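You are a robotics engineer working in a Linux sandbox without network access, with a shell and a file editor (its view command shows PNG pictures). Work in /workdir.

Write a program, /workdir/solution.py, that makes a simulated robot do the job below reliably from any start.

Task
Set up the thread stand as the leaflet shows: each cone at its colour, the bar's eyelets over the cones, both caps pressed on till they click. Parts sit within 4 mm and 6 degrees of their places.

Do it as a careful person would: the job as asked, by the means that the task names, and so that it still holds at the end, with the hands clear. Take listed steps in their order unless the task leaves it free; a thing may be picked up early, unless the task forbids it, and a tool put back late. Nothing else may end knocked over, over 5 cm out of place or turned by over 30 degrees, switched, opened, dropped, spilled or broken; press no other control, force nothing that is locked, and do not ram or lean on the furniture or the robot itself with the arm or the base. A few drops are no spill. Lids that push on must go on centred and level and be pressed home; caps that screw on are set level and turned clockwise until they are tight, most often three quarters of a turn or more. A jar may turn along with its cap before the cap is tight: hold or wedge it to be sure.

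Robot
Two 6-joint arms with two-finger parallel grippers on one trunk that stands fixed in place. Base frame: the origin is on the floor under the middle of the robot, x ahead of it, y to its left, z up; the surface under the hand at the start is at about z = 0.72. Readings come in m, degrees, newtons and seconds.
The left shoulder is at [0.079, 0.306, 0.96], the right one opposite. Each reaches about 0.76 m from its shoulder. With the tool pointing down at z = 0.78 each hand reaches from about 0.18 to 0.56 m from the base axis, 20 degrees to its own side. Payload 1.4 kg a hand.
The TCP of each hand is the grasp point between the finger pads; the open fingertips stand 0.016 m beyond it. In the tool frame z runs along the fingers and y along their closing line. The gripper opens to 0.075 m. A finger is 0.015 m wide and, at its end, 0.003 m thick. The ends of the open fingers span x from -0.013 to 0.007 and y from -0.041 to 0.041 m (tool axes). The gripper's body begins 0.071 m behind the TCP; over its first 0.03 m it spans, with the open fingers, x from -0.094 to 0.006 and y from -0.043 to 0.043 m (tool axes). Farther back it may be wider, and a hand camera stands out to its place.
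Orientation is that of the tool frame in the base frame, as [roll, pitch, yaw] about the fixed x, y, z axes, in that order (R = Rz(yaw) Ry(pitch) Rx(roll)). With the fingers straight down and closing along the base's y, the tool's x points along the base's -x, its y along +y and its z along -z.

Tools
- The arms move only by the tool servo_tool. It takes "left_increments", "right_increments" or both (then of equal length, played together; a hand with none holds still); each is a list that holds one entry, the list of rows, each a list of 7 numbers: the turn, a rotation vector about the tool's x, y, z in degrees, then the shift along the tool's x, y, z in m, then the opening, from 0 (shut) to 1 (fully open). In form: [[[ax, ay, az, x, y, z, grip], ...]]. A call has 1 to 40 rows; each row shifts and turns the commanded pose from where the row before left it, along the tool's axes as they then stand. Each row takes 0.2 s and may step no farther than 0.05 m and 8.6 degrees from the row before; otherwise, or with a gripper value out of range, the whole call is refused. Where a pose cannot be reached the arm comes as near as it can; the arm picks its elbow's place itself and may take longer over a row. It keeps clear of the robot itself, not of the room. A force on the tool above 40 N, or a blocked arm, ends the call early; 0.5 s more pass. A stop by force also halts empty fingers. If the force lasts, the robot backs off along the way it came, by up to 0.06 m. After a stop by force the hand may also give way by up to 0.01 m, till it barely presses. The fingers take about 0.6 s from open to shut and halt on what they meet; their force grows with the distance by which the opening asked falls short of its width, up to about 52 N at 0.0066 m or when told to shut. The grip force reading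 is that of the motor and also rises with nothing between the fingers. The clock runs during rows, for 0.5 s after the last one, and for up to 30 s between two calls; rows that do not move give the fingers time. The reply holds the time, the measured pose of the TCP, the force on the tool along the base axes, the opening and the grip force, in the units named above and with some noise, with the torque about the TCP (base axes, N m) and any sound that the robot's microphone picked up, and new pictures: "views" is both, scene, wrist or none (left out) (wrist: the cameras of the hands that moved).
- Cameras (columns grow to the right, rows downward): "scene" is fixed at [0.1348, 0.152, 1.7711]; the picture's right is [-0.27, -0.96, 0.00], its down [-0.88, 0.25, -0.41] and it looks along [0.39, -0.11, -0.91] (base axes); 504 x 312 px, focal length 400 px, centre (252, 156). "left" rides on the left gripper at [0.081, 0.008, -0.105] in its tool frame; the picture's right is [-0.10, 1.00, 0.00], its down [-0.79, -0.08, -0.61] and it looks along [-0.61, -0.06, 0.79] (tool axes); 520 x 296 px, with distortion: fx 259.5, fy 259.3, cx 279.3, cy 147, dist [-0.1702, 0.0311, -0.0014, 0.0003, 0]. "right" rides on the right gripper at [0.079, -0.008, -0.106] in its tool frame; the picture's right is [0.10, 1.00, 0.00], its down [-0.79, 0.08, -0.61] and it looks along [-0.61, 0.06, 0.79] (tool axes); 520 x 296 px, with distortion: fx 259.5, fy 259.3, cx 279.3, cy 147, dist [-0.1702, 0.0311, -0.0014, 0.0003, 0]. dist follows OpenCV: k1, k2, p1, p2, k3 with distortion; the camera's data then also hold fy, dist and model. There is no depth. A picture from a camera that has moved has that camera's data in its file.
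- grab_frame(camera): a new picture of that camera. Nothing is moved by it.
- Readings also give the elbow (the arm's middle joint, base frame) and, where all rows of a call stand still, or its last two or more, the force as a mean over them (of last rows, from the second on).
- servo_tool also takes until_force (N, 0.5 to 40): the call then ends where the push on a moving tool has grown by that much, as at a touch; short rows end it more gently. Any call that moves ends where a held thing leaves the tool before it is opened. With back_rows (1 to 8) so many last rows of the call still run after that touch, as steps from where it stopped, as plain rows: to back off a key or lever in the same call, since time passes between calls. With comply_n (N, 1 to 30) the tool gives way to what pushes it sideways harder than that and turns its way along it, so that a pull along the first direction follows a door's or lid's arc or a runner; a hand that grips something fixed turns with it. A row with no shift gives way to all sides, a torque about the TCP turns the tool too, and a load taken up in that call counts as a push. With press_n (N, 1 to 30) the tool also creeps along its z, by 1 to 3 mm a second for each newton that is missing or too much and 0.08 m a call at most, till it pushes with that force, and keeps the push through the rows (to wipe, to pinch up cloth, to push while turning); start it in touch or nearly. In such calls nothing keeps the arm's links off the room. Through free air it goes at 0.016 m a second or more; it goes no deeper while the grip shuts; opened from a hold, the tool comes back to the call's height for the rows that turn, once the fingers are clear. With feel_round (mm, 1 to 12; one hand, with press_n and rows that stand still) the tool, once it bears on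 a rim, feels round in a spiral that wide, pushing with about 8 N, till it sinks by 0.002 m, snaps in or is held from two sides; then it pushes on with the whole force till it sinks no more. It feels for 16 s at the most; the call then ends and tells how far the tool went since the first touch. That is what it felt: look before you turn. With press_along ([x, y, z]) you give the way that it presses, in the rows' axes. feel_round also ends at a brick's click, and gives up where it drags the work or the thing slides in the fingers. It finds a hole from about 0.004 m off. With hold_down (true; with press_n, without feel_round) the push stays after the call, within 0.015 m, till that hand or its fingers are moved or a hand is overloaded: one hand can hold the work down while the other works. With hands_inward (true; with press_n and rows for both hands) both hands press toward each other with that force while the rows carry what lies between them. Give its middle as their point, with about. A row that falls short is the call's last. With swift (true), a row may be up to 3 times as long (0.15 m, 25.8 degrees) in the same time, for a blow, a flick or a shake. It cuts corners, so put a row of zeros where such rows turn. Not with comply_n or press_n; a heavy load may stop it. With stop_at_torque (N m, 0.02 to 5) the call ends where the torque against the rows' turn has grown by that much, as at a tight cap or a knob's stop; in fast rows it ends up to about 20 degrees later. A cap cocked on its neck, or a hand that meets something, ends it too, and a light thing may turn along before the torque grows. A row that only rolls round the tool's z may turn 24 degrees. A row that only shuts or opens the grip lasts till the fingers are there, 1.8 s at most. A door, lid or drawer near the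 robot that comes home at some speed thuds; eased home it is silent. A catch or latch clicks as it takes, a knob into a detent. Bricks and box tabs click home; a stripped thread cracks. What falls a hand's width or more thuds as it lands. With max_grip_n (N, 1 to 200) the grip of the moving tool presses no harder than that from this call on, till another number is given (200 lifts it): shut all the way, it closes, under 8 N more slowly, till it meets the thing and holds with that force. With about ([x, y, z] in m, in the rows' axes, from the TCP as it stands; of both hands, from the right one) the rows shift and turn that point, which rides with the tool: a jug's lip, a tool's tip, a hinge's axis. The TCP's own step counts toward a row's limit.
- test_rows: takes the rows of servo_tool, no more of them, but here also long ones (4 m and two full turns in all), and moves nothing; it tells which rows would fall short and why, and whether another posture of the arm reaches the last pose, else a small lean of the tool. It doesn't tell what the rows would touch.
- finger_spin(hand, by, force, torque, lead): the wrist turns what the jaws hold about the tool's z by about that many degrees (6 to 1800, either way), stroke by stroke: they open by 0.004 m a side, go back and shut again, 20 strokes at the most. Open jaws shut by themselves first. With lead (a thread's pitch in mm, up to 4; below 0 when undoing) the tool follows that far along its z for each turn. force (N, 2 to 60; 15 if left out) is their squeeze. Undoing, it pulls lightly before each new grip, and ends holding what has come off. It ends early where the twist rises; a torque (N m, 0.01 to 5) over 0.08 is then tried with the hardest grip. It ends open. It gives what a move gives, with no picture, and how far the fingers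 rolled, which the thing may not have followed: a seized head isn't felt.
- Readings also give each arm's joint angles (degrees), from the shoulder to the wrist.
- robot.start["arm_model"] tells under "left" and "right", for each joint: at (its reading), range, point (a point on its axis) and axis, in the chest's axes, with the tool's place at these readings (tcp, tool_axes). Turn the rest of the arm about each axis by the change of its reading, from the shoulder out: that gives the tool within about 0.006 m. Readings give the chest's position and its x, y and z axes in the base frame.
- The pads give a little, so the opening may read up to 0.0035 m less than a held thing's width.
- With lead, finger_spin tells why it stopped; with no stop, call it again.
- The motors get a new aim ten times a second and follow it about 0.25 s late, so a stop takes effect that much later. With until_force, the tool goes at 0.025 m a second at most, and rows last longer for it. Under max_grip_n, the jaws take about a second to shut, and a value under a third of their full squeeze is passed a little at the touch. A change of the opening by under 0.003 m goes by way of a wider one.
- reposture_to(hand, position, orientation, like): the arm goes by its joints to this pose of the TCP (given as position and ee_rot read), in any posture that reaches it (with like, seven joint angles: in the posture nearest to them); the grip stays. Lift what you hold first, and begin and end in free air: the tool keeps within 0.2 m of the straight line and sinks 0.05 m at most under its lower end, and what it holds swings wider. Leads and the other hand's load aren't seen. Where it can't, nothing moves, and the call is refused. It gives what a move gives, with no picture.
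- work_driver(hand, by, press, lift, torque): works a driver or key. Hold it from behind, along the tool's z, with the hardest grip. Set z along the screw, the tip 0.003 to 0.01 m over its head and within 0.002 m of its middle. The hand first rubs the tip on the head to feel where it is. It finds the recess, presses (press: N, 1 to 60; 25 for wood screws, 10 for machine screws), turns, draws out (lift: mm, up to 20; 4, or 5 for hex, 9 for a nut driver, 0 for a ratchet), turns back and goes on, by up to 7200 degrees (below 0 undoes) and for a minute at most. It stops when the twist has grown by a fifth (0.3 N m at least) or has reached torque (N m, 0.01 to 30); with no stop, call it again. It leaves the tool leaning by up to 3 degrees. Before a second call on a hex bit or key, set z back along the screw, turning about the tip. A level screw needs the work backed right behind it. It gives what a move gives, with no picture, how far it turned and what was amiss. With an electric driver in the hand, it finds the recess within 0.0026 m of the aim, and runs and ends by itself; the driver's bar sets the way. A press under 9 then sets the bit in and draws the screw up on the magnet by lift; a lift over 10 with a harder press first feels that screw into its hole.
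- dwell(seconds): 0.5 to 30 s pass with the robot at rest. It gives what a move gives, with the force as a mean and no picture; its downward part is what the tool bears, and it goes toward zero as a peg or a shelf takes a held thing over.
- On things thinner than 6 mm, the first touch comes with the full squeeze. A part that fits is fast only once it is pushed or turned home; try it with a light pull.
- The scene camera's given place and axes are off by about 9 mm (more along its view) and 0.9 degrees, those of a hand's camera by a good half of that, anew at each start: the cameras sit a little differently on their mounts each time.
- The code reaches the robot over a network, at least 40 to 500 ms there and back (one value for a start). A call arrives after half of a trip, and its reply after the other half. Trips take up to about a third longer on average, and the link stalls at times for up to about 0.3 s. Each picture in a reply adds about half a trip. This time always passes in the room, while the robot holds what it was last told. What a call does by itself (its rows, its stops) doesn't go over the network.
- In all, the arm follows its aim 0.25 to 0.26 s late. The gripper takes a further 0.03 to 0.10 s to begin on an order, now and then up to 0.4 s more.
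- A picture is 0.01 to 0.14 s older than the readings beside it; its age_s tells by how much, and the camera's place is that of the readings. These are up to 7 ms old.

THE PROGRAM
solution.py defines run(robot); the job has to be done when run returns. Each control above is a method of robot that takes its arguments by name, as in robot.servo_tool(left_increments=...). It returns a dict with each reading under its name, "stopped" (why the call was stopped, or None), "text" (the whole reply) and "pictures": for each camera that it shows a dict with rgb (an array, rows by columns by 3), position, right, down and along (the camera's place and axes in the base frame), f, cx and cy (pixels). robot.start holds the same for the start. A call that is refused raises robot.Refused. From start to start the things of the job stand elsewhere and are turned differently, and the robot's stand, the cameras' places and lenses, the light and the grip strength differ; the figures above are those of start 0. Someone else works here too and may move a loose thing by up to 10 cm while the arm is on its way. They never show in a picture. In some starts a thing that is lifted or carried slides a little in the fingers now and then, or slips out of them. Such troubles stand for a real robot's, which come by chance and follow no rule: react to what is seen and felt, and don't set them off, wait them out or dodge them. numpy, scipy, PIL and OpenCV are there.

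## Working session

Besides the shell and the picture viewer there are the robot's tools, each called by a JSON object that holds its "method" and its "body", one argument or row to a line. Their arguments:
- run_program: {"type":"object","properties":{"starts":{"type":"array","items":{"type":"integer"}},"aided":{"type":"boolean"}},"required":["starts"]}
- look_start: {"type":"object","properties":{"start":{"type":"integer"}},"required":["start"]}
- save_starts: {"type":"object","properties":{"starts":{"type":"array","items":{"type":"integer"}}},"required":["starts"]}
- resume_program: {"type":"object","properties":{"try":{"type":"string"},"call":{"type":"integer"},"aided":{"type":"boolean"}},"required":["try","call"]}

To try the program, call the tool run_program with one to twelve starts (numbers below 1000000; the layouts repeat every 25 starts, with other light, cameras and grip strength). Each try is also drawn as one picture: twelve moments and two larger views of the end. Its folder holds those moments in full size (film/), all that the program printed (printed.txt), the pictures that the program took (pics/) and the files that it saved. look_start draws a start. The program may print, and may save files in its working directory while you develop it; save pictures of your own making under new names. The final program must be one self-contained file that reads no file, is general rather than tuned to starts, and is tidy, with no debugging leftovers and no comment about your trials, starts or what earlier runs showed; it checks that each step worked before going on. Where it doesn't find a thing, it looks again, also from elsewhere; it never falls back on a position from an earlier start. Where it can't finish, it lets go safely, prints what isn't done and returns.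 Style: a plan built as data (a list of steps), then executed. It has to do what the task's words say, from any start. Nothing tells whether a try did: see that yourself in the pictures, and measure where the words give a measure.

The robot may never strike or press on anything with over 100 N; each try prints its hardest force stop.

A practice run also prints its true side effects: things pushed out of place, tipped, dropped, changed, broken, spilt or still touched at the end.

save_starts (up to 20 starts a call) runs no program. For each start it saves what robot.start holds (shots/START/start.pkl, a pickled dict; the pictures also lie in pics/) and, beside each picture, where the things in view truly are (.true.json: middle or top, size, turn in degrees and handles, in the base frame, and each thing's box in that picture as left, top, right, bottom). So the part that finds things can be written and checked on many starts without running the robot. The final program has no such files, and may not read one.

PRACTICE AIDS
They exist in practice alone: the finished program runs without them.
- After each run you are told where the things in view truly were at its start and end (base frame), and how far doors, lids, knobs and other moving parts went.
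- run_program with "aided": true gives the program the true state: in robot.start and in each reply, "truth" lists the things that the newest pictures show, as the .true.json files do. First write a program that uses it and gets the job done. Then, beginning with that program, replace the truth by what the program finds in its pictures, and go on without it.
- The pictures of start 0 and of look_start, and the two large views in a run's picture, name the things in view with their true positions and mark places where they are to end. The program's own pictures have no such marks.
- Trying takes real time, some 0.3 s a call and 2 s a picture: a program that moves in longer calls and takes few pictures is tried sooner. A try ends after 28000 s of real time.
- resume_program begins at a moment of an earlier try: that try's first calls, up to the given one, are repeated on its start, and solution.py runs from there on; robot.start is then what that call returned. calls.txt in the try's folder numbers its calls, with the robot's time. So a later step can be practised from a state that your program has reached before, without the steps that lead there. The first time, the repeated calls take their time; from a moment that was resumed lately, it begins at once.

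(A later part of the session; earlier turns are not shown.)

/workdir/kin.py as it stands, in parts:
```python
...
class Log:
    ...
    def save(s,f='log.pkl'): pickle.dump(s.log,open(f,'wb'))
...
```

View /workdir/v/a.png

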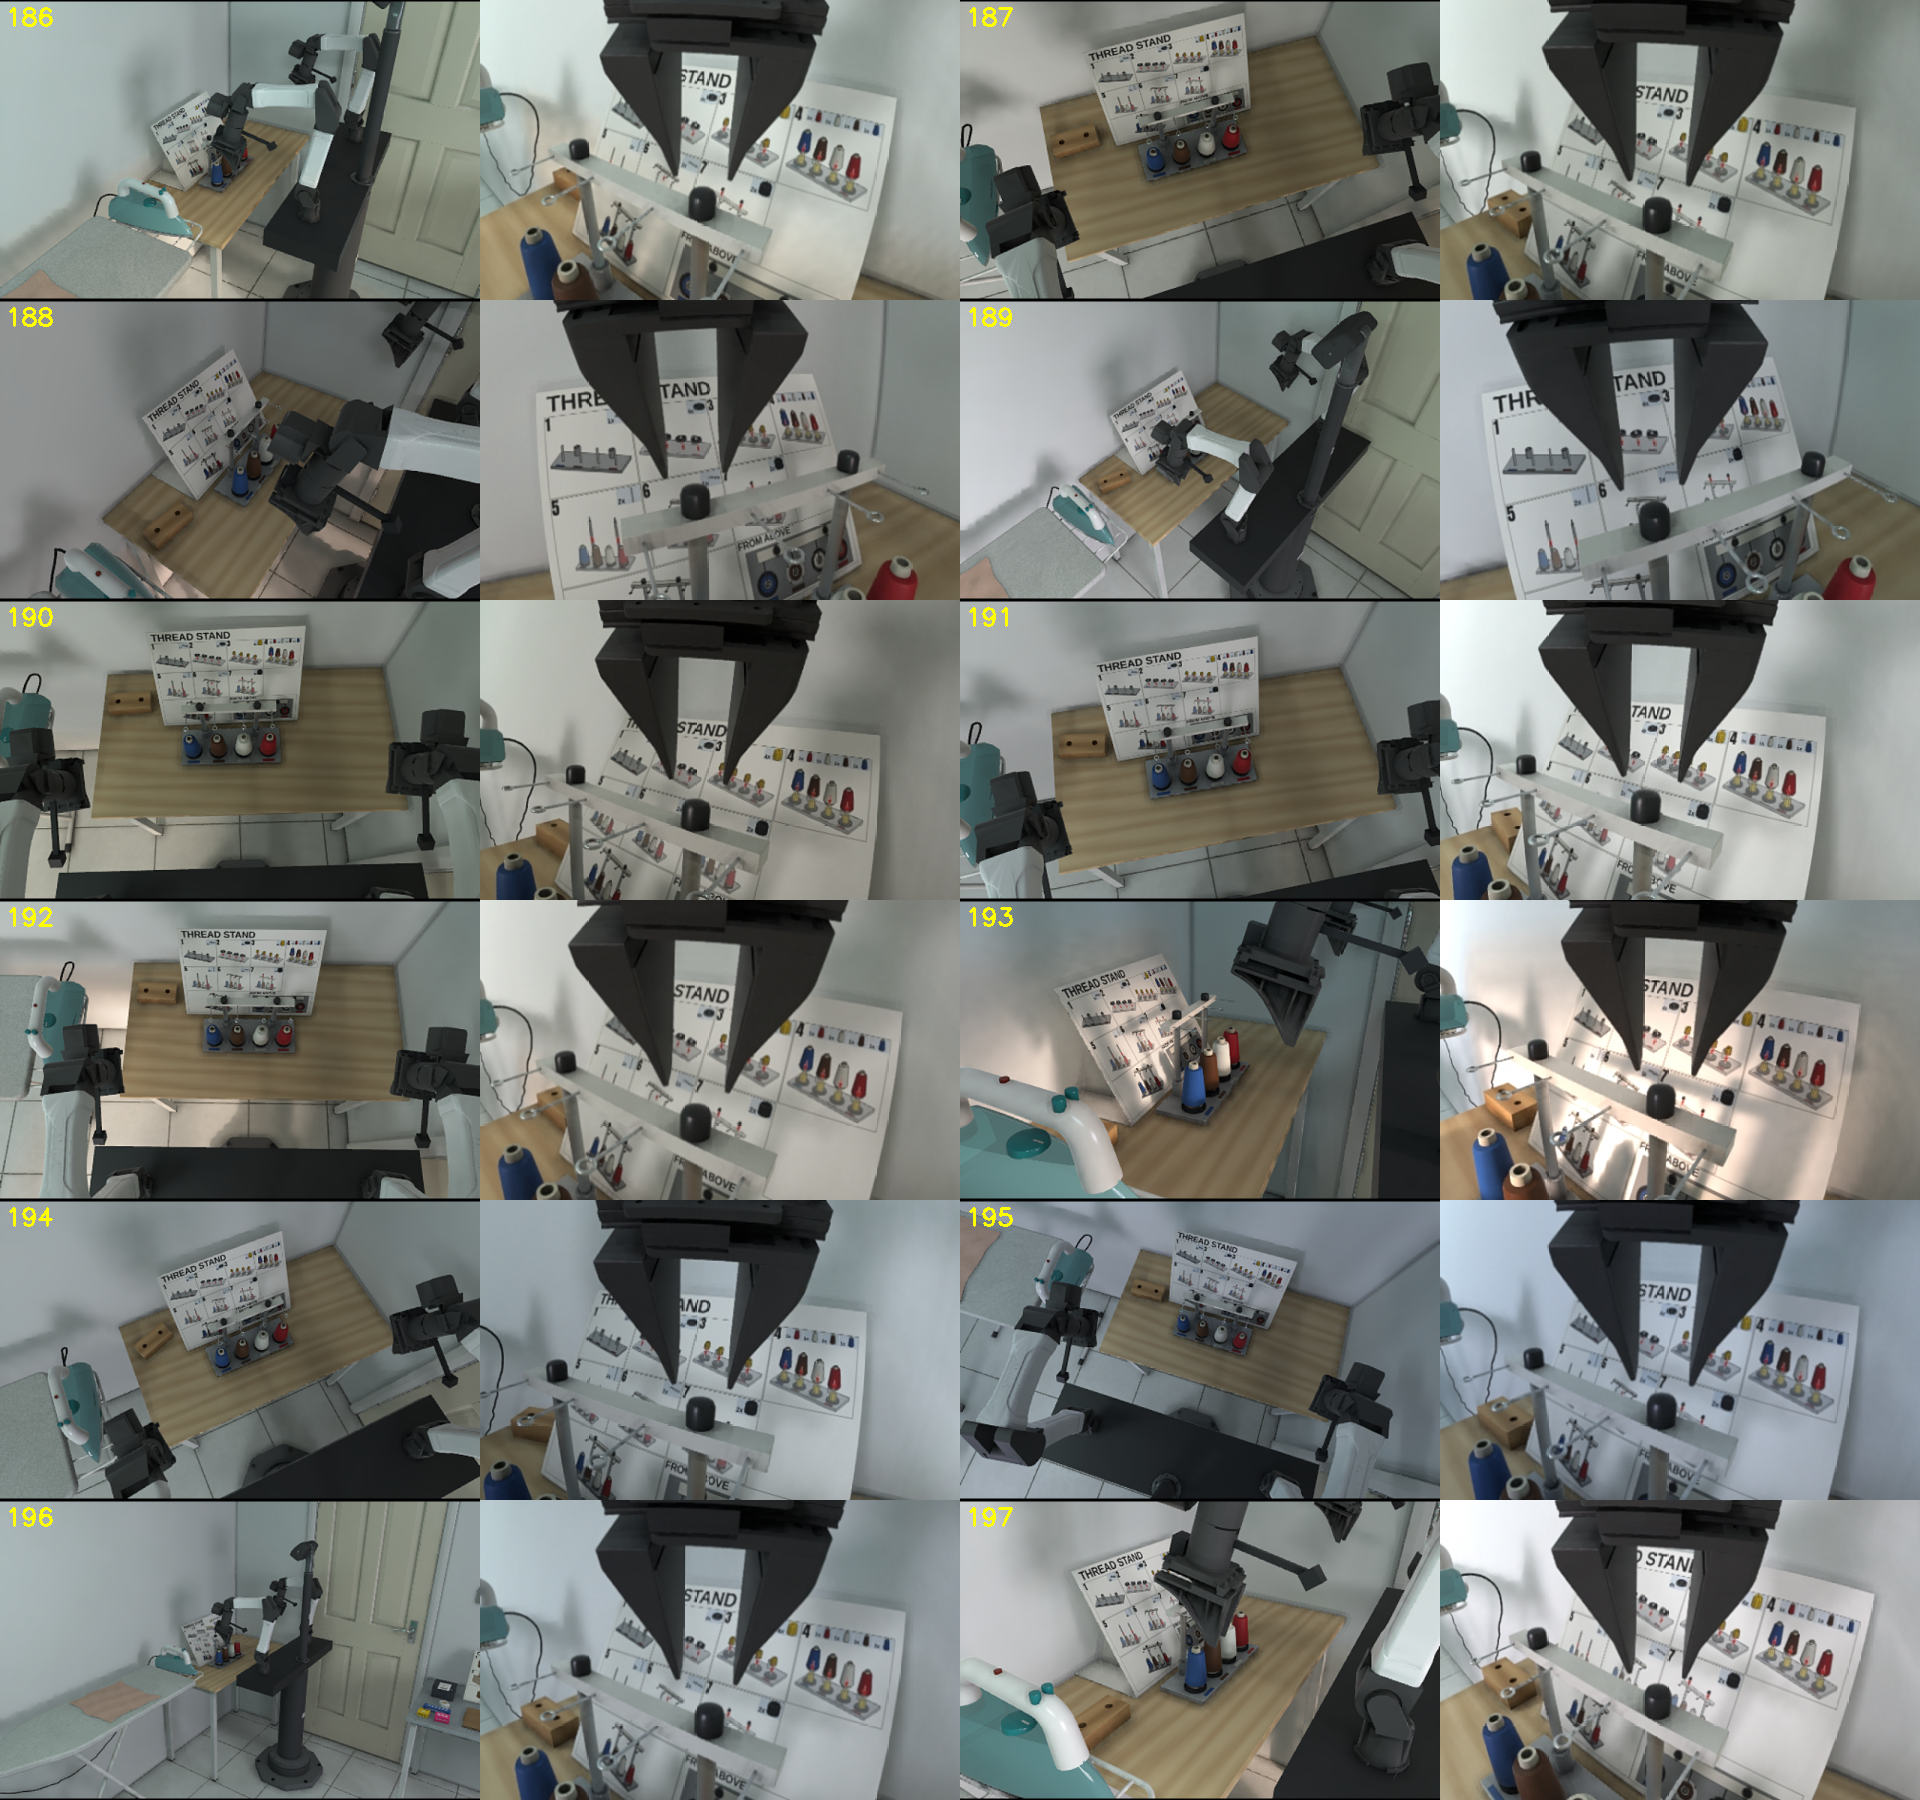

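{"method": "run_program", "body": {
  "starts": [198,199,200,207,209,213,216,219,223,232,234,241]
}}

```text
start 198: the program ran to its end; ended at 798 s after 237 calls; force stops 0; side effects: none; picture: runs/039_start198/film.png
truly, at the start (base frame, m): cone pad middle [0.38, -0.339, 0.724], turned 92.0 degrees; cone holder middle [0.662, -0.252, 0.735], turned -179.0 degrees; thread cone middle [0.48, 0.263, 0.767], turned -1.0 degrees; cone pad middle [0.305, -0.209, 0.724], turned -126.0 degrees; cone holder middle [0.527, -0.332, 0.735], turned -118.0 degrees; thread cone middle [0.341, 0.385, 0.767], turned 2.0 degrees; cone pad middle [0.624, -0.413, 0.724], turned -97.0 degrees; cone holder middle [0.667, -0.349, 0.735], turned -27.0 degrees; thread cone middle [0.35, 0.225, 0.767], turned -75.0 degrees; cone pad middle [0.305, -0.396, 0.724], turned -94.0 degrees; cone holder middle [0.408, -0.44, 0.735], turned -5.0 degrees; thread cone middle [0.502, 0.362, 0.767], turned 115.0 degrees; mast middle [0.624, 0.355, 0.817], turned 5.0 degrees; mast middle [0.63, 0.283, 0.817], turned 5.0 degrees; guide bar middle [0.339, 0.007, 0.726], turned -96.0 degrees; mast cap middle [0.419, -0.241, 0.728], turned 3.0 degrees
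truly, at the end (base frame, m): cone pad middle [0.456, 0.132, 0.738], turned 147.0 degrees; thread cone middle [0.456, 0.133, 0.789], turned -19.0 degrees; cone pad middle [0.456, -0.017, 0.738], turned -113.0 degrees; thread cone middle [0.456, 0.056, 0.789], turned -53.0 degrees; cone pad middle [0.456, 0.057, 0.738], turned -46.0 degrees; thread cone middle [0.457, -0.017, 0.789], turned -106.0 degrees; cone pad middle [0.456, -0.093, 0.738], turned -47.0 degrees; thread cone middle [0.457, -0.094, 0.789], turned 64.0 degrees; mast middle [0.513, 0.095, 0.827], turned -23.0 degrees; mast middle [0.513, -0.055, 0.827], turned -31.0 degrees; guide bar middle [0.488, 0.02, 0.905], turned -90.0 degrees; mast cap middle [0.513, 0.095, 0.92], turned 44.0 degrees; mast cap middle [0.513, -0.054, 0.92], turned -84.0 degrees; iron heat dial middle [0.439, 0.57, 0.94], turned to 0.0 degrees (shut 0.0, open 270.0); iron middle [0.424, 0.569, 0.936], turned 0.0 degrees; mast block middle [0.626, 0.319, 0.738], turned -85.0 degrees
truly, parts that move: iron heat dial turns from 0 (shut) to 270 (open) degrees: 0 at the start, 0 to 0 on the way, 0 at the end
Trying again (cap): the cap is not where it was.

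start 199: the program ran to its end; ended at 794 s after 242 calls; force stops 0; side effects: none; picture: runs/039_start199/film.png
truly, at the start (base frame, m): cone pad middle [0.376, -0.311, 0.724], turned 141.0 degrees; cone holder middle [0.452, -0.309, 0.735], turned -81.0 degrees; thread cone middle [0.507, 0.209, 0.767], turned 72.0 degrees; cone pad middle [0.603, -0.313, 0.724], turned 46.0 degrees; cone holder middle [0.387, -0.444, 0.735], turned -138.0 degrees; thread cone middle [0.388, 0.282, 0.767], turned 69.0 degrees; cone pad middle [0.419, -0.222, 0.724], turned -7.0 degrees; cone holder middle [0.524, -0.481, 0.735], turned 110.0 degrees; thread cone middle [0.426, 0.198, 0.767], turned 35.0 degrees; cone pad middle [0.708, -0.465, 0.724], turned -8.0 degrees; cone holder middle [0.697, -0.302, 0.735], turned 5.0 degrees; thread cone middle [0.501, 0.324, 0.767], turned 11.0 degrees; mast middle [0.601, 0.313, 0.817], turned 16.0 degrees; mast middle [0.621, 0.243, 0.817], turned 16.0 degrees; guide bar middle [0.396, -0.039, 0.726], turned 95.0 degrees; mast cap middle [0.468, -0.362, 0.728], turned 148.0 degrees
truly, at the end (base frame, m): cone pad middle [0.506, 0.008, 0.738], turned 177.0 degrees; thread cone middle [0.508, 0.083, 0.789], turned 57.0 degrees; cone pad middle [0.507, -0.068, 0.738], turned 75.0 degrees; thread cone middle [0.507, 0.006, 0.789], turned 39.0 degrees; cone pad middle [0.507, 0.083, 0.738], turned 23.0 degrees; thread cone middle [0.507, -0.069, 0.789], turned 11.0 degrees; cone pad middle [0.507, -0.142, 0.738], turned 26.0 degrees; thread cone middle [0.507, -0.144, 0.789], turned -40.0 degrees; mast middle [0.563, -0.105, 0.827], turned -26.0 degrees; mast middle [0.563, 0.045, 0.827], turned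 -6.0 degrees; guide bar middle [0.538, -0.031, 0.905], turned -90.0 degrees; mast cap middle [0.563, -0.105, 0.92], turned 178.0 degrees; mast cap middle [0.563, 0.045, 0.92], turned -76.0 degrees; iron heat dial middle [0.489, 0.52, 0.94], turned to 0.0 degrees (shut 0.0, open 270.0); iron middle [0.474, 0.519, 0.936], turned 0.0 degrees; mast block middle [0.61, 0.278, 0.738], turned -74.0 degrees
truly, parts that move: iron heat dial turns from 0 (shut) to 270 (open) degrees: 0 at the start, 0 to 0 on the way, 0 at the end

start 200: the program ran to its end; ended at 793 s after 234 calls; force stops 0; side effects: none; picture: runs/039_start200/film.png
truly, at the start (base frame, m): cone pad middle [0.54, -0.237, 0.724], turned 31.0 degrees; cone holder middle [0.47, -0.268, 0.735], turned 163.0 degrees; thread cone middle [0.498, 0.286, 0.767], turned 118.0 degrees; cone pad middle [0.445, -0.421, 0.724], turned 57.0 degrees; cone holder middle [0.391, -0.107, 0.735], turned 99.0 degrees; thread cone middle [0.357, 0.369, 0.767], turned 132.0 degrees; cone pad middle [0.35, -0.355, 0.724], turned -176.0 degrees; cone holder middle [0.54, -0.43, 0.735], turned -156.0 degrees; thread cone middle [0.401, 0.282, 0.767], turned -85.0 degrees; cone pad middle [0.689, -0.33, 0.724], turned 105.0 degrees; cone holder middle [0.52, -0.317, 0.735], turned -89.0 degrees; thread cone middle [0.515, 0.418, 0.767], turned 159.0 degrees; mast middle [0.622, 0.364, 0.817], turned -7.0 degrees; mast middle [0.614, 0.292, 0.817], turned -7.0 degrees; guide bar middle [0.389, 0.1, 0.726], turned -82.0 degrees; mast cap middle [0.36, -0.231, 0.728], turned 17.0 degrees
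truly, at the end (base frame, m): cone pad middle [0.507, 0.133, 0.738], turned 77.0 degrees; thread cone middle [0.506, 0.131, 0.789], turned 99.0 degrees; cone pad middle [0.508, -0.093, 0.738], turned 100.0 degrees; thread cone middle [0.509, 0.058, 0.789], turned 89.0 degrees; cone pad middle [0.508, 0.058, 0.738], turned -125.0 degrees; thread cone middle [0.507, -0.017, 0.789], turned -118.0 degrees; cone pad middle [0.508, -0.017, 0.738], turned 145.0 degrees; thread cone middle [0.508, -0.093, 0.789], turned 110.0 degrees; mast middle [0.563, -0.055, 0.827], turned -50.0 degrees; mast middle [0.563, 0.095, 0.827], turned -31.0 degrees; guide bar middle [0.538, 0.02, 0.905], turned -90.0 degrees; mast cap middle [0.563, -0.055, 0.92], turned 32.0 degrees; mast cap middle [0.563, 0.095, 0.92], turned 30.0 degrees; iron heat dial middle [0.489, 0.57, 0.94], turned to 0.0 degrees (shut 0.0, open 270.0); iron middle [0.474, 0.569, 0.936], turned 0.0 degrees; mast block middle [0.618, 0.328, 0.738], turned -97.0 degrees
truly, parts that move: iron heat dial turns from 0 (shut) to 270 (open) degrees: 0 at the start, 0 to 0 on the way, 0 at the end
Trying again (pad): the pad is not where it was.

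start 207: the program ran to its end; ended at 785 s after 238 calls; force stops 0; side effects: none; picture: runs/039_start207/film.png
truly, at the start (base frame, m): cone pad middle [0.547, -0.334, 0.724], turned -106.0 degrees; cone holder middle [0.486, -0.344, 0.735], turned 1.0 degrees; thread cone middle [0.542, 0.261, 0.767], turned -87.0 degrees; cone pad middle [0.421, -0.175, 0.724], turned -2.0 degrees; cone holder middle [0.746, -0.235, 0.735], turned 117.0 degrees; thread cone middle [0.34, 0.344, 0.767], turned -34.0 degrees; cone pad middle [0.53, -0.178, 0.724], turned -13.0 degrees; cone holder middle [0.677, -0.292, 0.735], turned 18.0 degrees; thread cone middle [0.419, 0.258, 0.767], turned -129.0 degrees; cone pad middle [0.668, -0.364, 0.724], turned -72.0 degrees; cone holder middle [0.406, -0.292, 0.735], turned 18.0 degrees; thread cone middle [0.556, 0.361, 0.767], turned 154.0 degrees; mast middle [0.659, 0.353, 0.817], turned -6.0 degrees; mast middle [0.652, 0.281, 0.817], turned -6.0 degrees; guide bar middle [0.389, 0.038, 0.726], turned -84.0 degrees; mast cap middle [0.481, -0.245, 0.728], turned -48.0 degrees
truly, at the end (base frame, m): cone pad middle [0.507, 0.058, 0.738], turned -63.0 degrees; thread cone middle [0.508, 0.133, 0.789], turned -104.0 degrees; cone pad middle [0.508, -0.017, 0.738], turned 11.0 degrees; thread cone middle [0.506, 0.056, 0.789], turned -71.0 degrees; cone pad middle [0.507, -0.093, 0.738], turned -2.0 degrees; thread cone middle [0.507, -0.019, 0.789], turned -158.0 degrees; cone pad middle [0.507, 0.132, 0.738], turned -16.0 degrees; thread cone middle [0.507, -0.093, 0.789], turned 104.0 degrees; mast middle [0.563, -0.055, 0.827], turned -47.0 degrees; mast middle [0.563, 0.095, 0.827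], turned -27.0 degrees; guide bar middle [0.538, 0.019, 0.905], turned -90.0 degrees; mast cap middle [0.563, -0.055, 0.92], turned -28.0 degrees; mast cap middle [0.563, 0.095, 0.92], turned -142.0 degrees; iron heat dial middle [0.489, 0.57, 0.94], turned to 0.0 degrees (shut 0.0, open 270.0); iron middle [0.474, 0.569, 0.936], turned 0.0 degrees; mast block middle [0.655, 0.317, 0.738], turned -96.0 degrees
truly, parts that move: iron heat dial turns from 0 (shut) to 270 (open) degrees: 0 at the start, 0 to 0 on the way, 0 at the end

start 209: the program ran to its end; ended at 996 s after 267 calls; force stops 0; side effects: none; picture: runs/039_start209/film.png
truly, at the start (base frame, m): cone pad middle [0.535, -0.139, 0.724], turned -65.0 degrees; cone holder middle [0.486, -0.331, 0.735], turned -167.0 degrees; thread cone middle [0.436, 0.327, 0.767], turned 113.0 degrees; cone pad middle [0.543, -0.399, 0.724], turned -49.0 degrees; cone holder middle [0.79, -0.354, 0.735], turned -28.0 degrees; thread cone middle [0.458, 0.432, 0.767], turned 102.0 degrees; cone pad middle [0.708, -0.249, 0.724], turned 44.0 degrees; cone holder middle [0.456, -0.141, 0.735], turned -168.0 degrees; thread cone middle [0.457, 0.245, 0.767], turned 115.0 degrees; cone pad middle [0.455, -0.253, 0.724], turned 3.0 degrees; cone holder middle [0.465, -0.394, 0.735], turned 22.0 degrees; thread cone middle [0.635, 0.387, 0.767], turned -130.0 degrees; mast middle [0.759, 0.42, 0.817], turned -25.0 degrees; mast middle [0.729, 0.355, 0.817], turned -25.0 degrees; guide bar middle [0.444, 0.07, 0.726], turned -90.0 degrees; mast cap middle [0.394, -0.354, 0.728], turned 66.0 degrees
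truly, at the end (base frame, m): cone pad middle [0.557, 0.182, 0.738], turned -27.0 degrees; thread cone middle [0.556, 0.183, 0.789], turned 96.0 degrees; cone pad middle [0.556, -0.043, 0.738], turned 52.0 degrees; thread cone middle [0.556, 0.109, 0.789], turned 61.0 degrees; cone pad middle [0.556, 0.032, 0.738], turned 62.0 degrees; thread cone middle [0.559, 0.033, 0.789], turned 95.0 degrees; cone pad middle [0.557, 0.107, 0.738], turned 68.0 degrees; thread cone middle [0.557, -0.044, 0.789], turned -173.0 degrees; mast middle [0.613, -0.005, 0.827], turned -65.0 degrees; mast middle [0.613, 0.145, 0.827], turned -46.0 degrees; guide bar middle [0.588, 0.07, 0.905], turned -90.0 degrees; mast cap middle [0.613, 0.145, 0.92], turned 136.0 degrees; mast cap middle [0.613, -0.005, 0.92], turned -77.0 degrees; iron heat dial middle [0.539, 0.62, 0.94], turned to 0.0 degrees (shut 0.0, open 270.0); iron middle [0.524, 0.619, 0.936], turned 0.0 degrees
truly, parts that move: iron heat dial turns from 0 (shut) to 270 (open) degrees: 0 at the start, 0 to 0 on the way, 0 at the end
Trying again (bar): the bar is not where it was.

start 213: the program ran to its end; ended at 869 s after 249 calls; force stops 0; side effects: none; picture: runs/039_start213/film.png
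truly, at the start (base frame, m): cone pad middle [0.542, -0.227, 0.724], turned -6.0 degrees; cone holder middle [0.445, -0.313, 0.735], turned -15.0 degrees; thread cone middle [0.549, 0.332, 0.767], turned 54.0 degrees; cone pad middle [0.467, -0.386, 0.724], turned -122.0 degrees; cone holder middle [0.459, -0.159, 0.735], turned -57.0 degrees; thread cone middle [0.426, 0.374, 0.767], turned 22.0 degrees; cone pad middle [0.682, -0.266, 0.724], turned -34.0 degrees; cone holder middle [0.611, -0.206, 0.735], turned 112.0 degrees; thread cone middle [0.462, 0.21, 0.767], turned 16.0 degrees; cone pad middle [0.546, -0.139, 0.724], turned -24.0 degrees; cone holder middle [0.748, -0.197, 0.735], turned 100.0 degrees; thread cone middle [0.54, 0.418, 0.767], turned -35.0 degrees; mast middle [0.663, 0.43, 0.817], turned -8.0 degrees; mast middle [0.653, 0.358, 0.817], turned -8.0 degrees; guide bar middle [0.437, 0.029, 0.726], turned 95.0 degrees; mast cap middle [0.38, -0.37, 0.728], turned 83.0 degrees
truly, at the end (base frame, m): cone pad middle [0.557, 0.033, 0.738], turned 27.0 degrees; thread cone middle [0.557, 0.181, 0.789], turned 36.0 degrees; cone pad middle [0.556, -0.042, 0.738], turned -54.0 degrees; thread cone middle [0.556, 0.106, 0.789], turned -12.0 degrees; cone pad middle [0.557, 0.108, 0.738], turned 20.0 degrees; thread cone middle [0.558, 0.031, 0.789], turned 0.0 degrees; cone pad middle [0.556, 0.183, 0.738], turned 37.0 degrees; thread cone middle [0.556, -0.044, 0.789], turned -67.0 degrees; mast middle [0.613, -0.005, 0.827], turned -50.0 degrees; mast middle [0.613, 0.145, 0.827], turned -30.0 degrees; guide bar middle [0.588, 0.069, 0.905], turned -90.0 degrees; mast cap middle [0.613, 0.145, 0.92], turned 146.0 degrees; mast cap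 middle [0.613, -0.005, 0.92], turned 107.0 degrees; iron heat dial middle [0.539, 0.62, 0.94], turned to 0.0 degrees (shut 0.0, open 270.0); iron middle [0.524, 0.619, 0.936], turned 0.0 degrees
truly, parts that move: iron heat dial turns from 0 (shut) to 270 (open) degrees: 0 at the start, 0 to 0 on the way, 0 at the end

start 216: the program ran to its end; ended at 834 s after 240 calls; force stops 0; side effects: none; picture: runs/039_start216/film.png
truly, at the start (base frame, m): cone pad middle [0.456, -0.275, 0.724], turned -51.0 degrees; cone holder middle [0.554, -0.187, 0.735], turned -115.0 degrees; thread cone middle [0.5, 0.228, 0.767], turned 176.0 degrees; cone pad middle [0.621, -0.281, 0.724], turned -41.0 degrees; cone holder middle [0.703, -0.352, 0.735], turned -171.0 degrees; thread cone middle [0.394, 0.361, 0.767], turned -51.0 degrees; cone pad middle [0.374, -0.245, 0.724], turned 75.0 degrees; cone holder middle [0.599, -0.42, 0.735], turned -130.0 degrees; thread cone middle [0.421, 0.27, 0.767], turned 48.0 degrees; cone pad middle [0.372, -0.379, 0.724], turned 5.0 degrees; cone holder middle [0.676, -0.21, 0.735], turned 123.0 degrees; thread cone middle [0.505, 0.354, 0.767], turned -23.0 degrees; mast middle [0.662, 0.372, 0.817], turned -9.0 degrees; mast middle [0.652, 0.301, 0.817], turned -9.0 degrees; guide bar middle [0.379, 0.036, 0.726], turned 96.0 degrees; mast cap middle [0.371, -0.437, 0.728], turned 64.0 degrees
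truly, at the end (base frame, m): cone pad middle [0.507, 0.057, 0.738], turned -17.0 degrees; thread cone middle [0.507, 0.134, 0.789], turned 165.0 degrees; cone pad middle [0.507, 0.132, 0.738], turned 10.0 degrees; thread cone middle [0.507, 0.056, 0.789], turned -91.0 degrees; cone pad middle [0.506, -0.017, 0.738], turned 100.0 degrees; thread cone middle [0.507, -0.018, 0.789], turned 24.0 degrees; cone pad middle [0.506, -0.093, 0.738], turned 45.0 degrees; thread cone middle [0.507, -0.093, 0.789], turned -81.0 degrees; mast middle [0.563, -0.055, 0.827], turned -52.0 degrees; mast middle [0.563, 0.095, 0.827], turned -33.0 degrees; guide bar middle [0.538, 0.019, 0.905], turned -90.0 degrees; mast cap middle [0.563, -0.055, 0.92], turned 142.0 degrees; mast cap middle [0.563, 0.095, 0.92], turned -152.0 degrees; iron heat dial middle [0.489, 0.57, 0.94], turned to 0.0 degrees (shut 0.0, open 270.0); iron middle [0.474, 0.569, 0.936], turned 0.0 degrees; mast block middle [0.657, 0.337, 0.738], turned -99.0 degrees
truly, parts that move: iron heat dial turns from 0 (shut) to 270 (open) degrees: 0 at the start, 0 to 0 on the way, 0 at the end

start 219: the program ran to its end; ended at 899 s after 275 calls; force stops 0; side effects: none; picture: runs/039_start219/film.png
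truly, at the start (base frame, m): cone pad middle [0.434, -0.179, 0.724], turned 31.0 degrees; cone holder middle [0.552, -0.493, 0.735], turned -120.0 degrees; thread cone middle [0.56, 0.184, 0.767], turned -150.0 degrees; cone pad middle [0.556, -0.361, 0.724], turned 159.0 degrees; cone holder middle [0.547, -0.252, 0.735], turned 133.0 degrees; thread cone middle [0.455, 0.27, 0.767], turned -177.0 degrees; cone pad middle [0.75, -0.3, 0.724], turned 11.0 degrees; cone holder middle [0.444, -0.334, 0.735], turned -172.0 degrees; thread cone middle [0.469, 0.193, 0.767], turned -71.0 degrees; cone pad middle [0.661, -0.419, 0.724], turned -18.0 degrees; cone holder middle [0.397, -0.465, 0.735], turned -125.0 degrees; thread cone middle [0.59, 0.268, 0.767], turned -131.0 degrees; mast middle [0.716, 0.31, 0.817], turned 22.0 degrees; mast middle [0.743, 0.243, 0.817], turned 22.0 degrees; guide bar middle [0.43, 0.011, 0.726], turned 79.0 degrees; mast cap middle [0.433, -0.256, 0.728], turned -44.0 degrees
truly, at the end (base frame, m): cone pad middle [0.557, 0.083, 0.738], turned 67.0 degrees; thread cone middle [0.558, 0.083, 0.789], turned -161.0 degrees; cone pad middle [0.556, 0.007, 0.738], turned -154.0 degrees; thread cone middle [0.558, 0.007, 0.789], turned 156.0 degrees; cone pad middle [0.557, -0.142, 0.738], turned 16.0 degrees; thread cone middle [0.557, -0.069, 0.789], turned -101.0 degrees; cone pad middle [0.557, -0.067, 0.738], turned 19.0 degrees; thread cone middle [0.557, -0.142, 0.789], turned -143.0 degrees; mast middle [0.613, 0.045, 0.827], turned -6.0 degrees; mast middle [0.613, -0.105, 0.827], turned -10.0 degrees; guide bar middle [0.588, -0.03, 0.905], turned -90.0 degrees; mast cap middle [0.613, -0.105, 0.92], turned -31.0 degrees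; mast cap middle [0.613, 0.045, 0.92], turned -69.0 degrees; iron heat dial middle [0.539, 0.52, 0.94], turned to 0.0 degrees (shut 0.0, open 270.0); iron middle [0.524, 0.519, 0.936], turned 0.0 degrees
truly, parts that move: iron heat dial turns from 0 (shut) to 270 (open) degrees: 0 at the start, 0 to 0 on the way, 0 at the end
Trying again (pad): the pad is not where it was.

start 223: the program ran to its end; ended at 815 s after 229 calls; force stops 0; side effects: none; picture: runs/039_start223/film.png
truly, at the start (base frame, m): cone pad middle [0.38, -0.339, 0.724], turned 92.0 degrees; cone holder middle [0.662, -0.252, 0.735], turned -179.0 degrees; thread cone middle [0.48, 0.263, 0.767], turned -1.0 degrees; cone pad middle [0.305, -0.209, 0.724], turned -126.0 degrees; cone holder middle [0.527, -0.332, 0.735], turned -118.0 degrees; thread cone middle [0.341, 0.385, 0.767], turned 2.0 degrees; cone pad middle [0.624, -0.413, 0.724], turned -97.0 degrees; cone holder middle [0.667, -0.349, 0.735], turned -27.0 degrees; thread cone middle [0.35, 0.225, 0.767], turned -75.0 degrees; cone pad middle [0.305, -0.396, 0.724], turned -94.0 degrees; cone holder middle [0.408, -0.44, 0.735], turned -5.0 degrees; thread cone middle [0.502, 0.362, 0.767], turned 115.0 degrees; mast middle [0.624, 0.355, 0.817], turned 5.0 degrees; mast middle [0.63, 0.283, 0.817], turned 5.0 degrees; guide bar middle [0.339, 0.007, 0.726], turned -96.0 degrees; mast cap middle [0.419, -0.241, 0.728], turned 3.0 degrees
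truly, at the end (base frame, m): cone pad middle [0.457, 0.133, 0.738], turned 147.0 degrees; thread cone middle [0.457, 0.133, 0.789], turned -19.0 degrees; cone pad middle [0.457, -0.018, 0.738], turned -110.0 degrees; thread cone middle [0.457, 0.058, 0.789], turned -46.0 degrees; cone pad middle [0.457, 0.058, 0.738], turned -45.0 degrees; thread cone middle [0.457, -0.017, 0.789], turned -98.0 degrees; cone pad middle [0.457, -0.093, 0.738], turned -48.0 degrees; thread cone middle [0.456, -0.094, 0.789], turned 63.0 degrees; mast middle [0.513, -0.055, 0.827], turned -39.0 degrees; mast middle [0.513, 0.095, 0.827], turned -19.0 degrees; guide bar middle [0.488, 0.02, 0.905], turned -90.0 degrees; mast cap middle [0.513, -0.055, 0.92], turned 24.0 degrees; mast cap middle [0.513, 0.095, 0.92], turned -76.0 degrees; iron heat dial middle [0.439, 0.57, 0.94], turned to 0.0 degrees (shut 0.0, open 270.0); iron middle [0.424, 0.569, 0.936], turned 0.0 degrees; mast block middle [0.627, 0.319, 0.738], turned -85.0 degrees
truly, parts that move: iron heat dial turns from 0 (shut) to 270 (open) degrees: 0 at the start, 0 to 0 on the way, 0 at the end

start 232: the program ran to its end; ended at 856 s after 246 calls; force stops 0; side effects: none; picture: runs/039_start232/film.png
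truly, at the start (base frame, m): cone pad middle [0.547, -0.334, 0.724], turned -106.0 degrees; cone holder middle [0.486, -0.344, 0.735], turned 1.0 degrees; thread cone middle [0.542, 0.261, 0.767], turned -87.0 degrees; cone pad middle [0.421, -0.175, 0.724], turned -2.0 degrees; cone holder middle [0.746, -0.235, 0.735], turned 117.0 degrees; thread cone middle [0.34, 0.344, 0.767], turned -34.0 degrees; cone pad middle [0.53, -0.178, 0.724], turned -13.0 degrees; cone holder middle [0.677, -0.292, 0.735], turned 18.0 degrees; thread cone middle [0.419, 0.258, 0.767], turned -129.0 degrees; cone pad middle [0.668, -0.364, 0.724], turned -72.0 degrees; cone holder middle [0.406, -0.292, 0.735], turned 18.0 degrees; thread cone middle [0.556, 0.361, 0.767], turned 154.0 degrees; mast middle [0.659, 0.353, 0.817], turned -6.0 degrees; mast middle [0.652, 0.281, 0.817], turned -6.0 degrees; guide bar middle [0.389, 0.038, 0.726], turned -84.0 degrees; mast cap middle [0.481, -0.245, 0.728], turned -48.0 degrees
truly, at the end (base frame, m): cone pad middle [0.507, 0.133, 0.738], turned -55.0 degrees; thread cone middle [0.506, 0.133, 0.789], turned -103.0 degrees; cone pad middle [0.507, 0.058, 0.738], turned 18.0 degrees; thread cone middle [0.507, 0.056, 0.789], turned -71.0 degrees; cone pad middle [0.507, -0.018, 0.738], turned 3.0 degrees; thread cone middle [0.508, -0.019, 0.789], turned -158.0 degrees; cone pad middle [0.507, -0.092, 0.738], turned -42.0 degrees; thread cone middle [0.507, -0.094, 0.789], turned 105.0 degrees; mast middle [0.563, -0.055, 0.827], turned -47.0 degrees; mast middle [0.563, 0.095, 0.827], turned -26.0 degrees; guide bar middle [0.538, 0.02, 0.905], turned -90.0 degrees; mast cap middle [0.563, -0.055, 0.92], turned -29.0 degrees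; mast cap middle [0.563, 0.095, 0.92], turned -142.0 degrees; iron heat dial middle [0.489, 0.57, 0.94], turned to 0.0 degrees (shut 0.0, open 270.0); iron middle [0.474, 0.569, 0.936], turned 0.0 degrees; mast block middle [0.655, 0.317, 0.738], turned -96.0 degrees
truly, parts that move: iron heat dial turns from 0 (shut) to 270 (open) degrees: 0 at the start, 0 to 0 on the way, 0 at the end

start 234: the program ran to its end; ended at 1016 s after 264 calls; force stops 0; side effects: none; picture: runs/039_start234/film.png
truly, at the start (base frame, m): cone pad middle [0.535, -0.139, 0.724], turned -65.0 degrees; cone holder middle [0.486, -0.331, 0.735], turned -167.0 degrees; thread cone middle [0.436, 0.327, 0.767], turned 113.0 degrees; cone pad middle [0.543, -0.399, 0.724], turned -49.0 degrees; cone holder middle [0.79, -0.354, 0.735], turned -28.0 degrees; thread cone middle [0.458, 0.432, 0.767], turned 102.0 degrees; cone pad middle [0.708, -0.249, 0.724], turned 44.0 degrees; cone holder middle [0.456, -0.141, 0.735], turned -168.0 degrees; thread cone middle [0.457, 0.245, 0.767], turned 115.0 degrees; cone pad middle [0.455, -0.253, 0.724], turned 3.0 degrees; cone holder middle [0.465, -0.394, 0.735], turned 22.0 degrees; thread cone middle [0.635, 0.387, 0.767], turned -130.0 degrees; mast middle [0.759, 0.42, 0.817], turned -25.0 degrees; mast middle [0.729, 0.355, 0.817], turned -25.0 degrees; guide bar middle [0.444, 0.07, 0.726], turned -90.0 degrees; mast cap middle [0.394, -0.354, 0.728], turned 66.0 degrees
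truly, at the end (base frame, m): cone pad middle [0.557, 0.182, 0.738], turned -27.0 degrees; thread cone middle [0.558, 0.183, 0.789], turned 95.0 degrees; cone pad middle [0.558, -0.042, 0.738], turned 52.0 degrees; thread cone middle [0.557, 0.106, 0.789], turned 62.0 degrees; cone pad middle [0.557, 0.032, 0.738], turned 63.0 degrees; thread cone middle [0.558, 0.033, 0.789], turned 95.0 degrees; cone pad middle [0.558, 0.108, 0.738], turned 25.0 degrees; thread cone middle [0.556, -0.043, 0.789], turned -173.0 degrees; mast middle [0.613, -0.005, 0.827], turned -65.0 degrees; mast middle [0.613, 0.145, 0.827], turned -46.0 degrees; guide bar middle [0.588, 0.069, 0.905], turned -90.0 degrees; mast cap middle [0.613, 0.145, 0.92], turned 136.0 degrees; mast cap middle [0.613, -0.005, 0.92], turned -78.0 degrees; iron middle [0.524, 0.619, 0.936], turned 0.0 degrees

start 241: the program ran to its end; ended at 808 s after 234 calls; force stops 0; side effects: none; picture: runs/039_start241/film.png
truly, at the start (base frame, m): cone pad middle [0.456, -0.275, 0.724], turned -51.0 degrees; cone holder middle [0.554, -0.187, 0.735], turned -115.0 degrees; thread cone middle [0.5, 0.228, 0.767], turned 176.0 degrees; cone pad middle [0.621, -0.281, 0.724], turned -41.0 degrees; cone holder middle [0.703, -0.352, 0.735], turned -171.0 degrees; thread cone middle [0.394, 0.361, 0.767], turned -51.0 degrees; cone pad middle [0.374, -0.245, 0.724], turned 75.0 degrees; cone holder middle [0.599, -0.42, 0.735], turned -130.0 degrees; thread cone middle [0.421, 0.27, 0.767], turned 48.0 degrees; cone pad middle [0.372, -0.379, 0.724], turned 5.0 degrees; cone holder middle [0.676, -0.21, 0.735], turned 123.0 degrees; thread cone middle [0.505, 0.354, 0.767], turned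 -23.0 degrees; mast middle [0.662, 0.372, 0.817], turned -9.0 degrees; mast middle [0.652, 0.301, 0.817], turned -9.0 degrees; guide bar middle [0.379, 0.036, 0.726], turned 96.0 degrees; mast cap middle [0.371, -0.437, 0.728], turned 64.0 degrees
truly, at the end (base frame, m): cone pad middle [0.507, 0.133, 0.738], turned -2.0 degrees; thread cone middle [0.508, 0.132, 0.789], turned 164.0 degrees; cone pad middle [0.507, -0.093, 0.738], turned -17.0 degrees; thread cone middle [0.508, 0.057, 0.789], turned -91.0 degrees; cone pad middle [0.507, -0.018, 0.738], turned 99.0 degrees; thread cone middle [0.508, -0.019, 0.789], turned 16.0 degrees; cone pad middle [0.507, 0.058, 0.738], turned 58.0 degrees; thread cone middle [0.508, -0.093, 0.789], turned -80.0 degrees; mast middle [0.563, -0.055, 0.827], turned -51.0 degrees; mast middle [0.563, 0.095, 0.827], turned -31.0 degrees; guide bar middle [0.538, 0.019, 0.905], turned -90.0 degrees; mast cap middle [0.563, -0.055, 0.92], turned 142.0 degrees; mast cap middle [0.563, 0.095, 0.92], turned -153.0 degrees; iron middle [0.474, 0.569, 0.936], turned 0.0 degrees; mast block middle [0.656, 0.337, 0.738], turned -98.0 degrees
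```

```bash
cd /workdir && cmp solution.py final_v10.py && echo same && wc -l solution.py && ls -d runs/039* && ls runs/039_start198 runs/039_start198/film && grep -n "open(\|imwrite\|imread\|pickle\|truth" solution.py | head
```

```text
same
2441 solution.py
runs/039_start198
runs/039_start199
runs/039_start200
runs/039_start207
runs/039_start209
runs/039_start213
runs/039_start216
runs/039_start219
runs/039_start223
runs/039_start232
runs/039_start234
runs/039_start241
runs/039_start198:
calls.txt
film
film.png
pics
printed.txt
solution.py

runs/039_start198/film:
00_0s.png
01_34s.png
02_62s.png
03_107s.png
04_145s.png
05_188s.png
06_234s.png
07_306s.png
08_384s.png
09_537s.png
10_670s.png
11_798s.png
```

```bash
cd /workdir && mkdir -p v && python3 - <<'E'
import glob,os
from PIL import Image, ImageDraw
ds=sorted(d for d in glob.glob('runs/039_start*') if os.path.isdir(d))
W,H=504,312
S=Image.new('RGB',(W*3,H*4))
for i,d in enumerate(ds):
    f=sorted(glob.glob(d+'/film/*.png'))[-1]
    im=Image.open(f).convert('RGB'); print(d,f,im.size)
    im=im.resize((W,H)); ImageDraw.Draw(im).text((5,5),d,fill=(255,255,0))
    S.paste(im,((i%3)*W,(i//3)*H))
S.save('v/a.png')
E
for d in runs/039_start*/; do echo "== $d"; tail -n 3 $d/printed.txt; done
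```

```text
runs/039_start198 runs/039_start198/film/11_798s.png (640, 400)
runs/039_start199 runs/039_start199/film/11_794s.png (640, 400)
runs/039_start200 runs/039_start200/film/11_793s.png (640, 400)
runs/039_start207 runs/039_start207/film/11_785s.png (640, 400)
runs/039_start209 runs/039_start209/film/11_996s.png (640, 400)
runs/039_start213 runs/039_start213/film/11_869s.png (640, 400)
runs/039_start216 runs/039_start216/film/11_834s.png (640, 400)
runs/039_start219 runs/039_start219/film/11_899s.png (640, 400)
runs/039_start223 runs/039_start223/film/11_815s.png (640, 400)
runs/039_start232 runs/039_start232/film/11_856s.png (640, 400)
runs/039_start234 runs/039_start234/film/11_1016s.png (640, 400)
runs/039_start241 runs/039_start241/film/11_808s.png (640, 400)
== runs/039_start198/
Trying again (cap): the cap is not where it was.
== runs/039_start199/
== runs/039_start200/
Trying again (pad): the pad is not where it was.
== runs/039_start207/
== runs/039_start209/
Trying again (bar): the bar is not where it was.
== runs/039_start213/
== runs/039_start216/
== runs/039_start219/
Trying again (pad): the pad is not where it was.
== runs/039_start223/
== runs/039_start232/
== runs/039_start234/
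== runs/039_start241/
```

View /workdir/v/a.png

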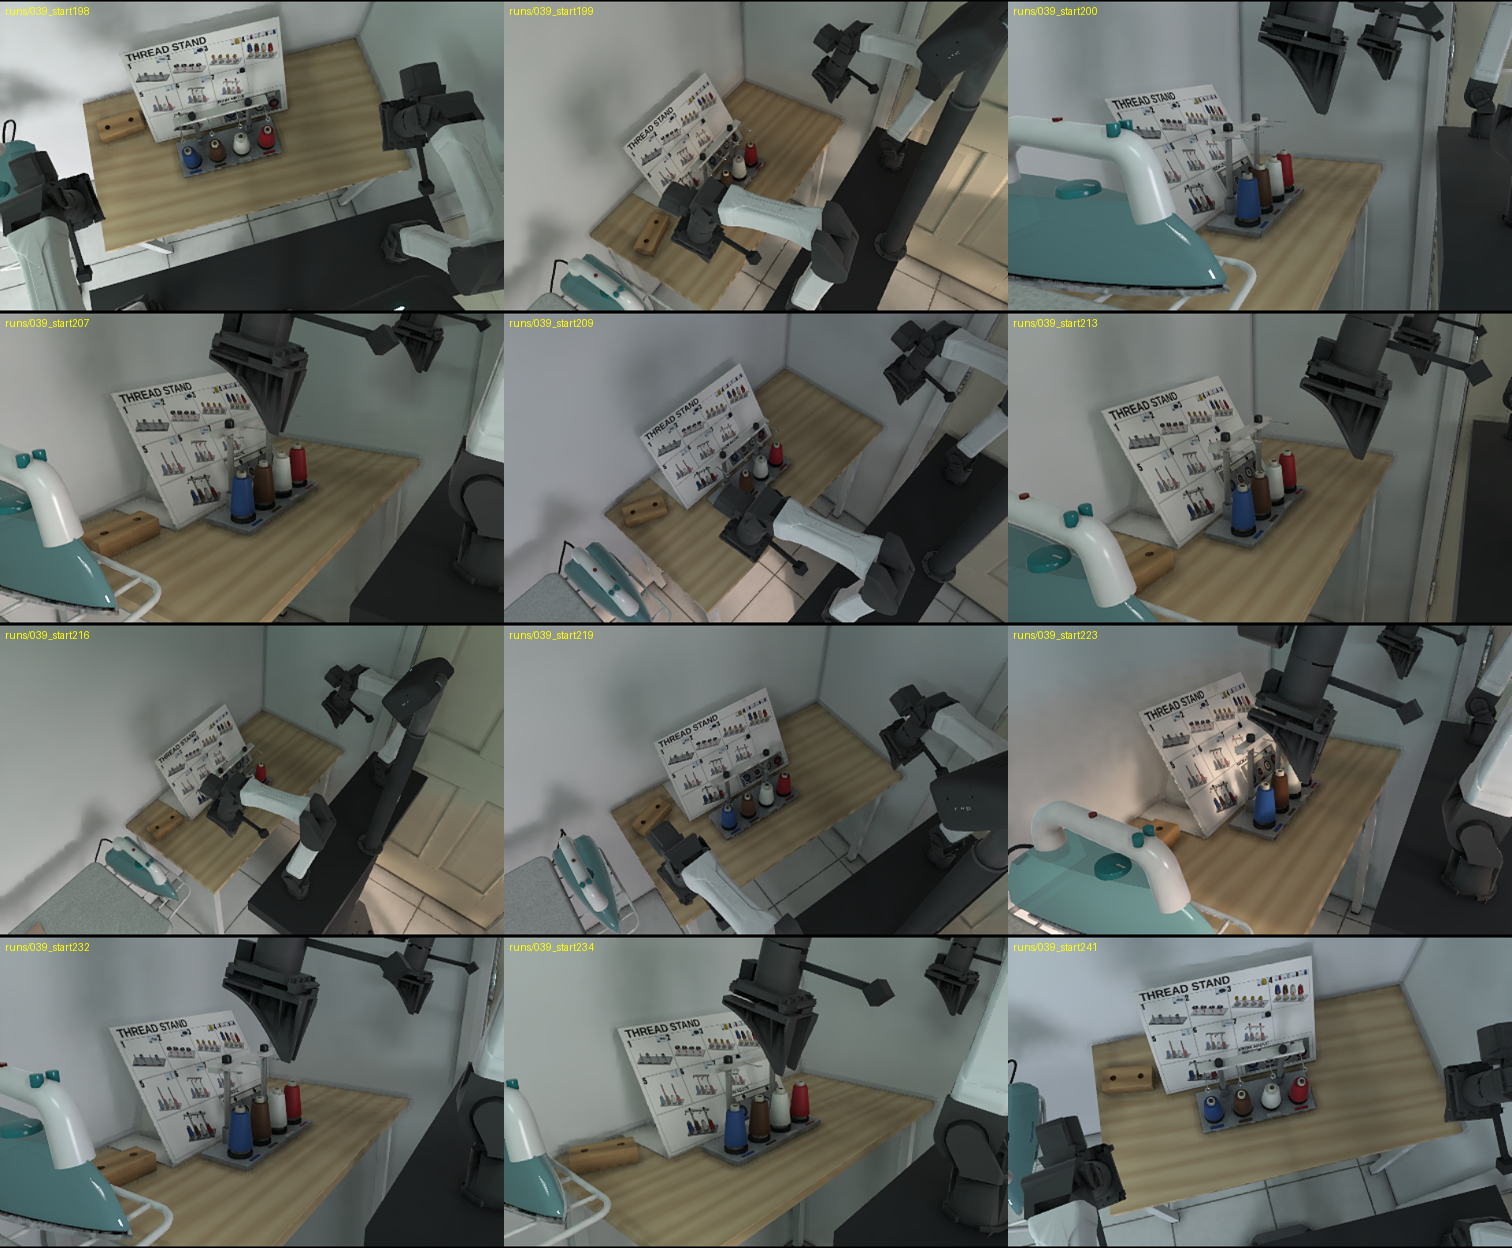

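```bash
cd /workdir && python3 - <<'E'
import glob,os
from PIL import Image, ImageDraw
ds=['runs/039_start%d'%s for s in (199,209,216,223)]
W,H=520,296
S=Image.new('RGB',(W*3,H*4))
for i,d in enumerate(ds):
    fs=sorted(glob.glob(d+'/pics/*.png'),key=lambda p:(int(os.path.basename(p).split('_')[0]),p))[-3:]
    for j,f in enumerate(fs):
        im=Image.open(f).convert('RGB').resize((W,H)); ImageDraw.Draw(im).text((5,5),f,fill=(255,255,0))
        S.paste(im,(j*W,i*H))
S.save('v/b.png')
E
```

```text
(no output)
```

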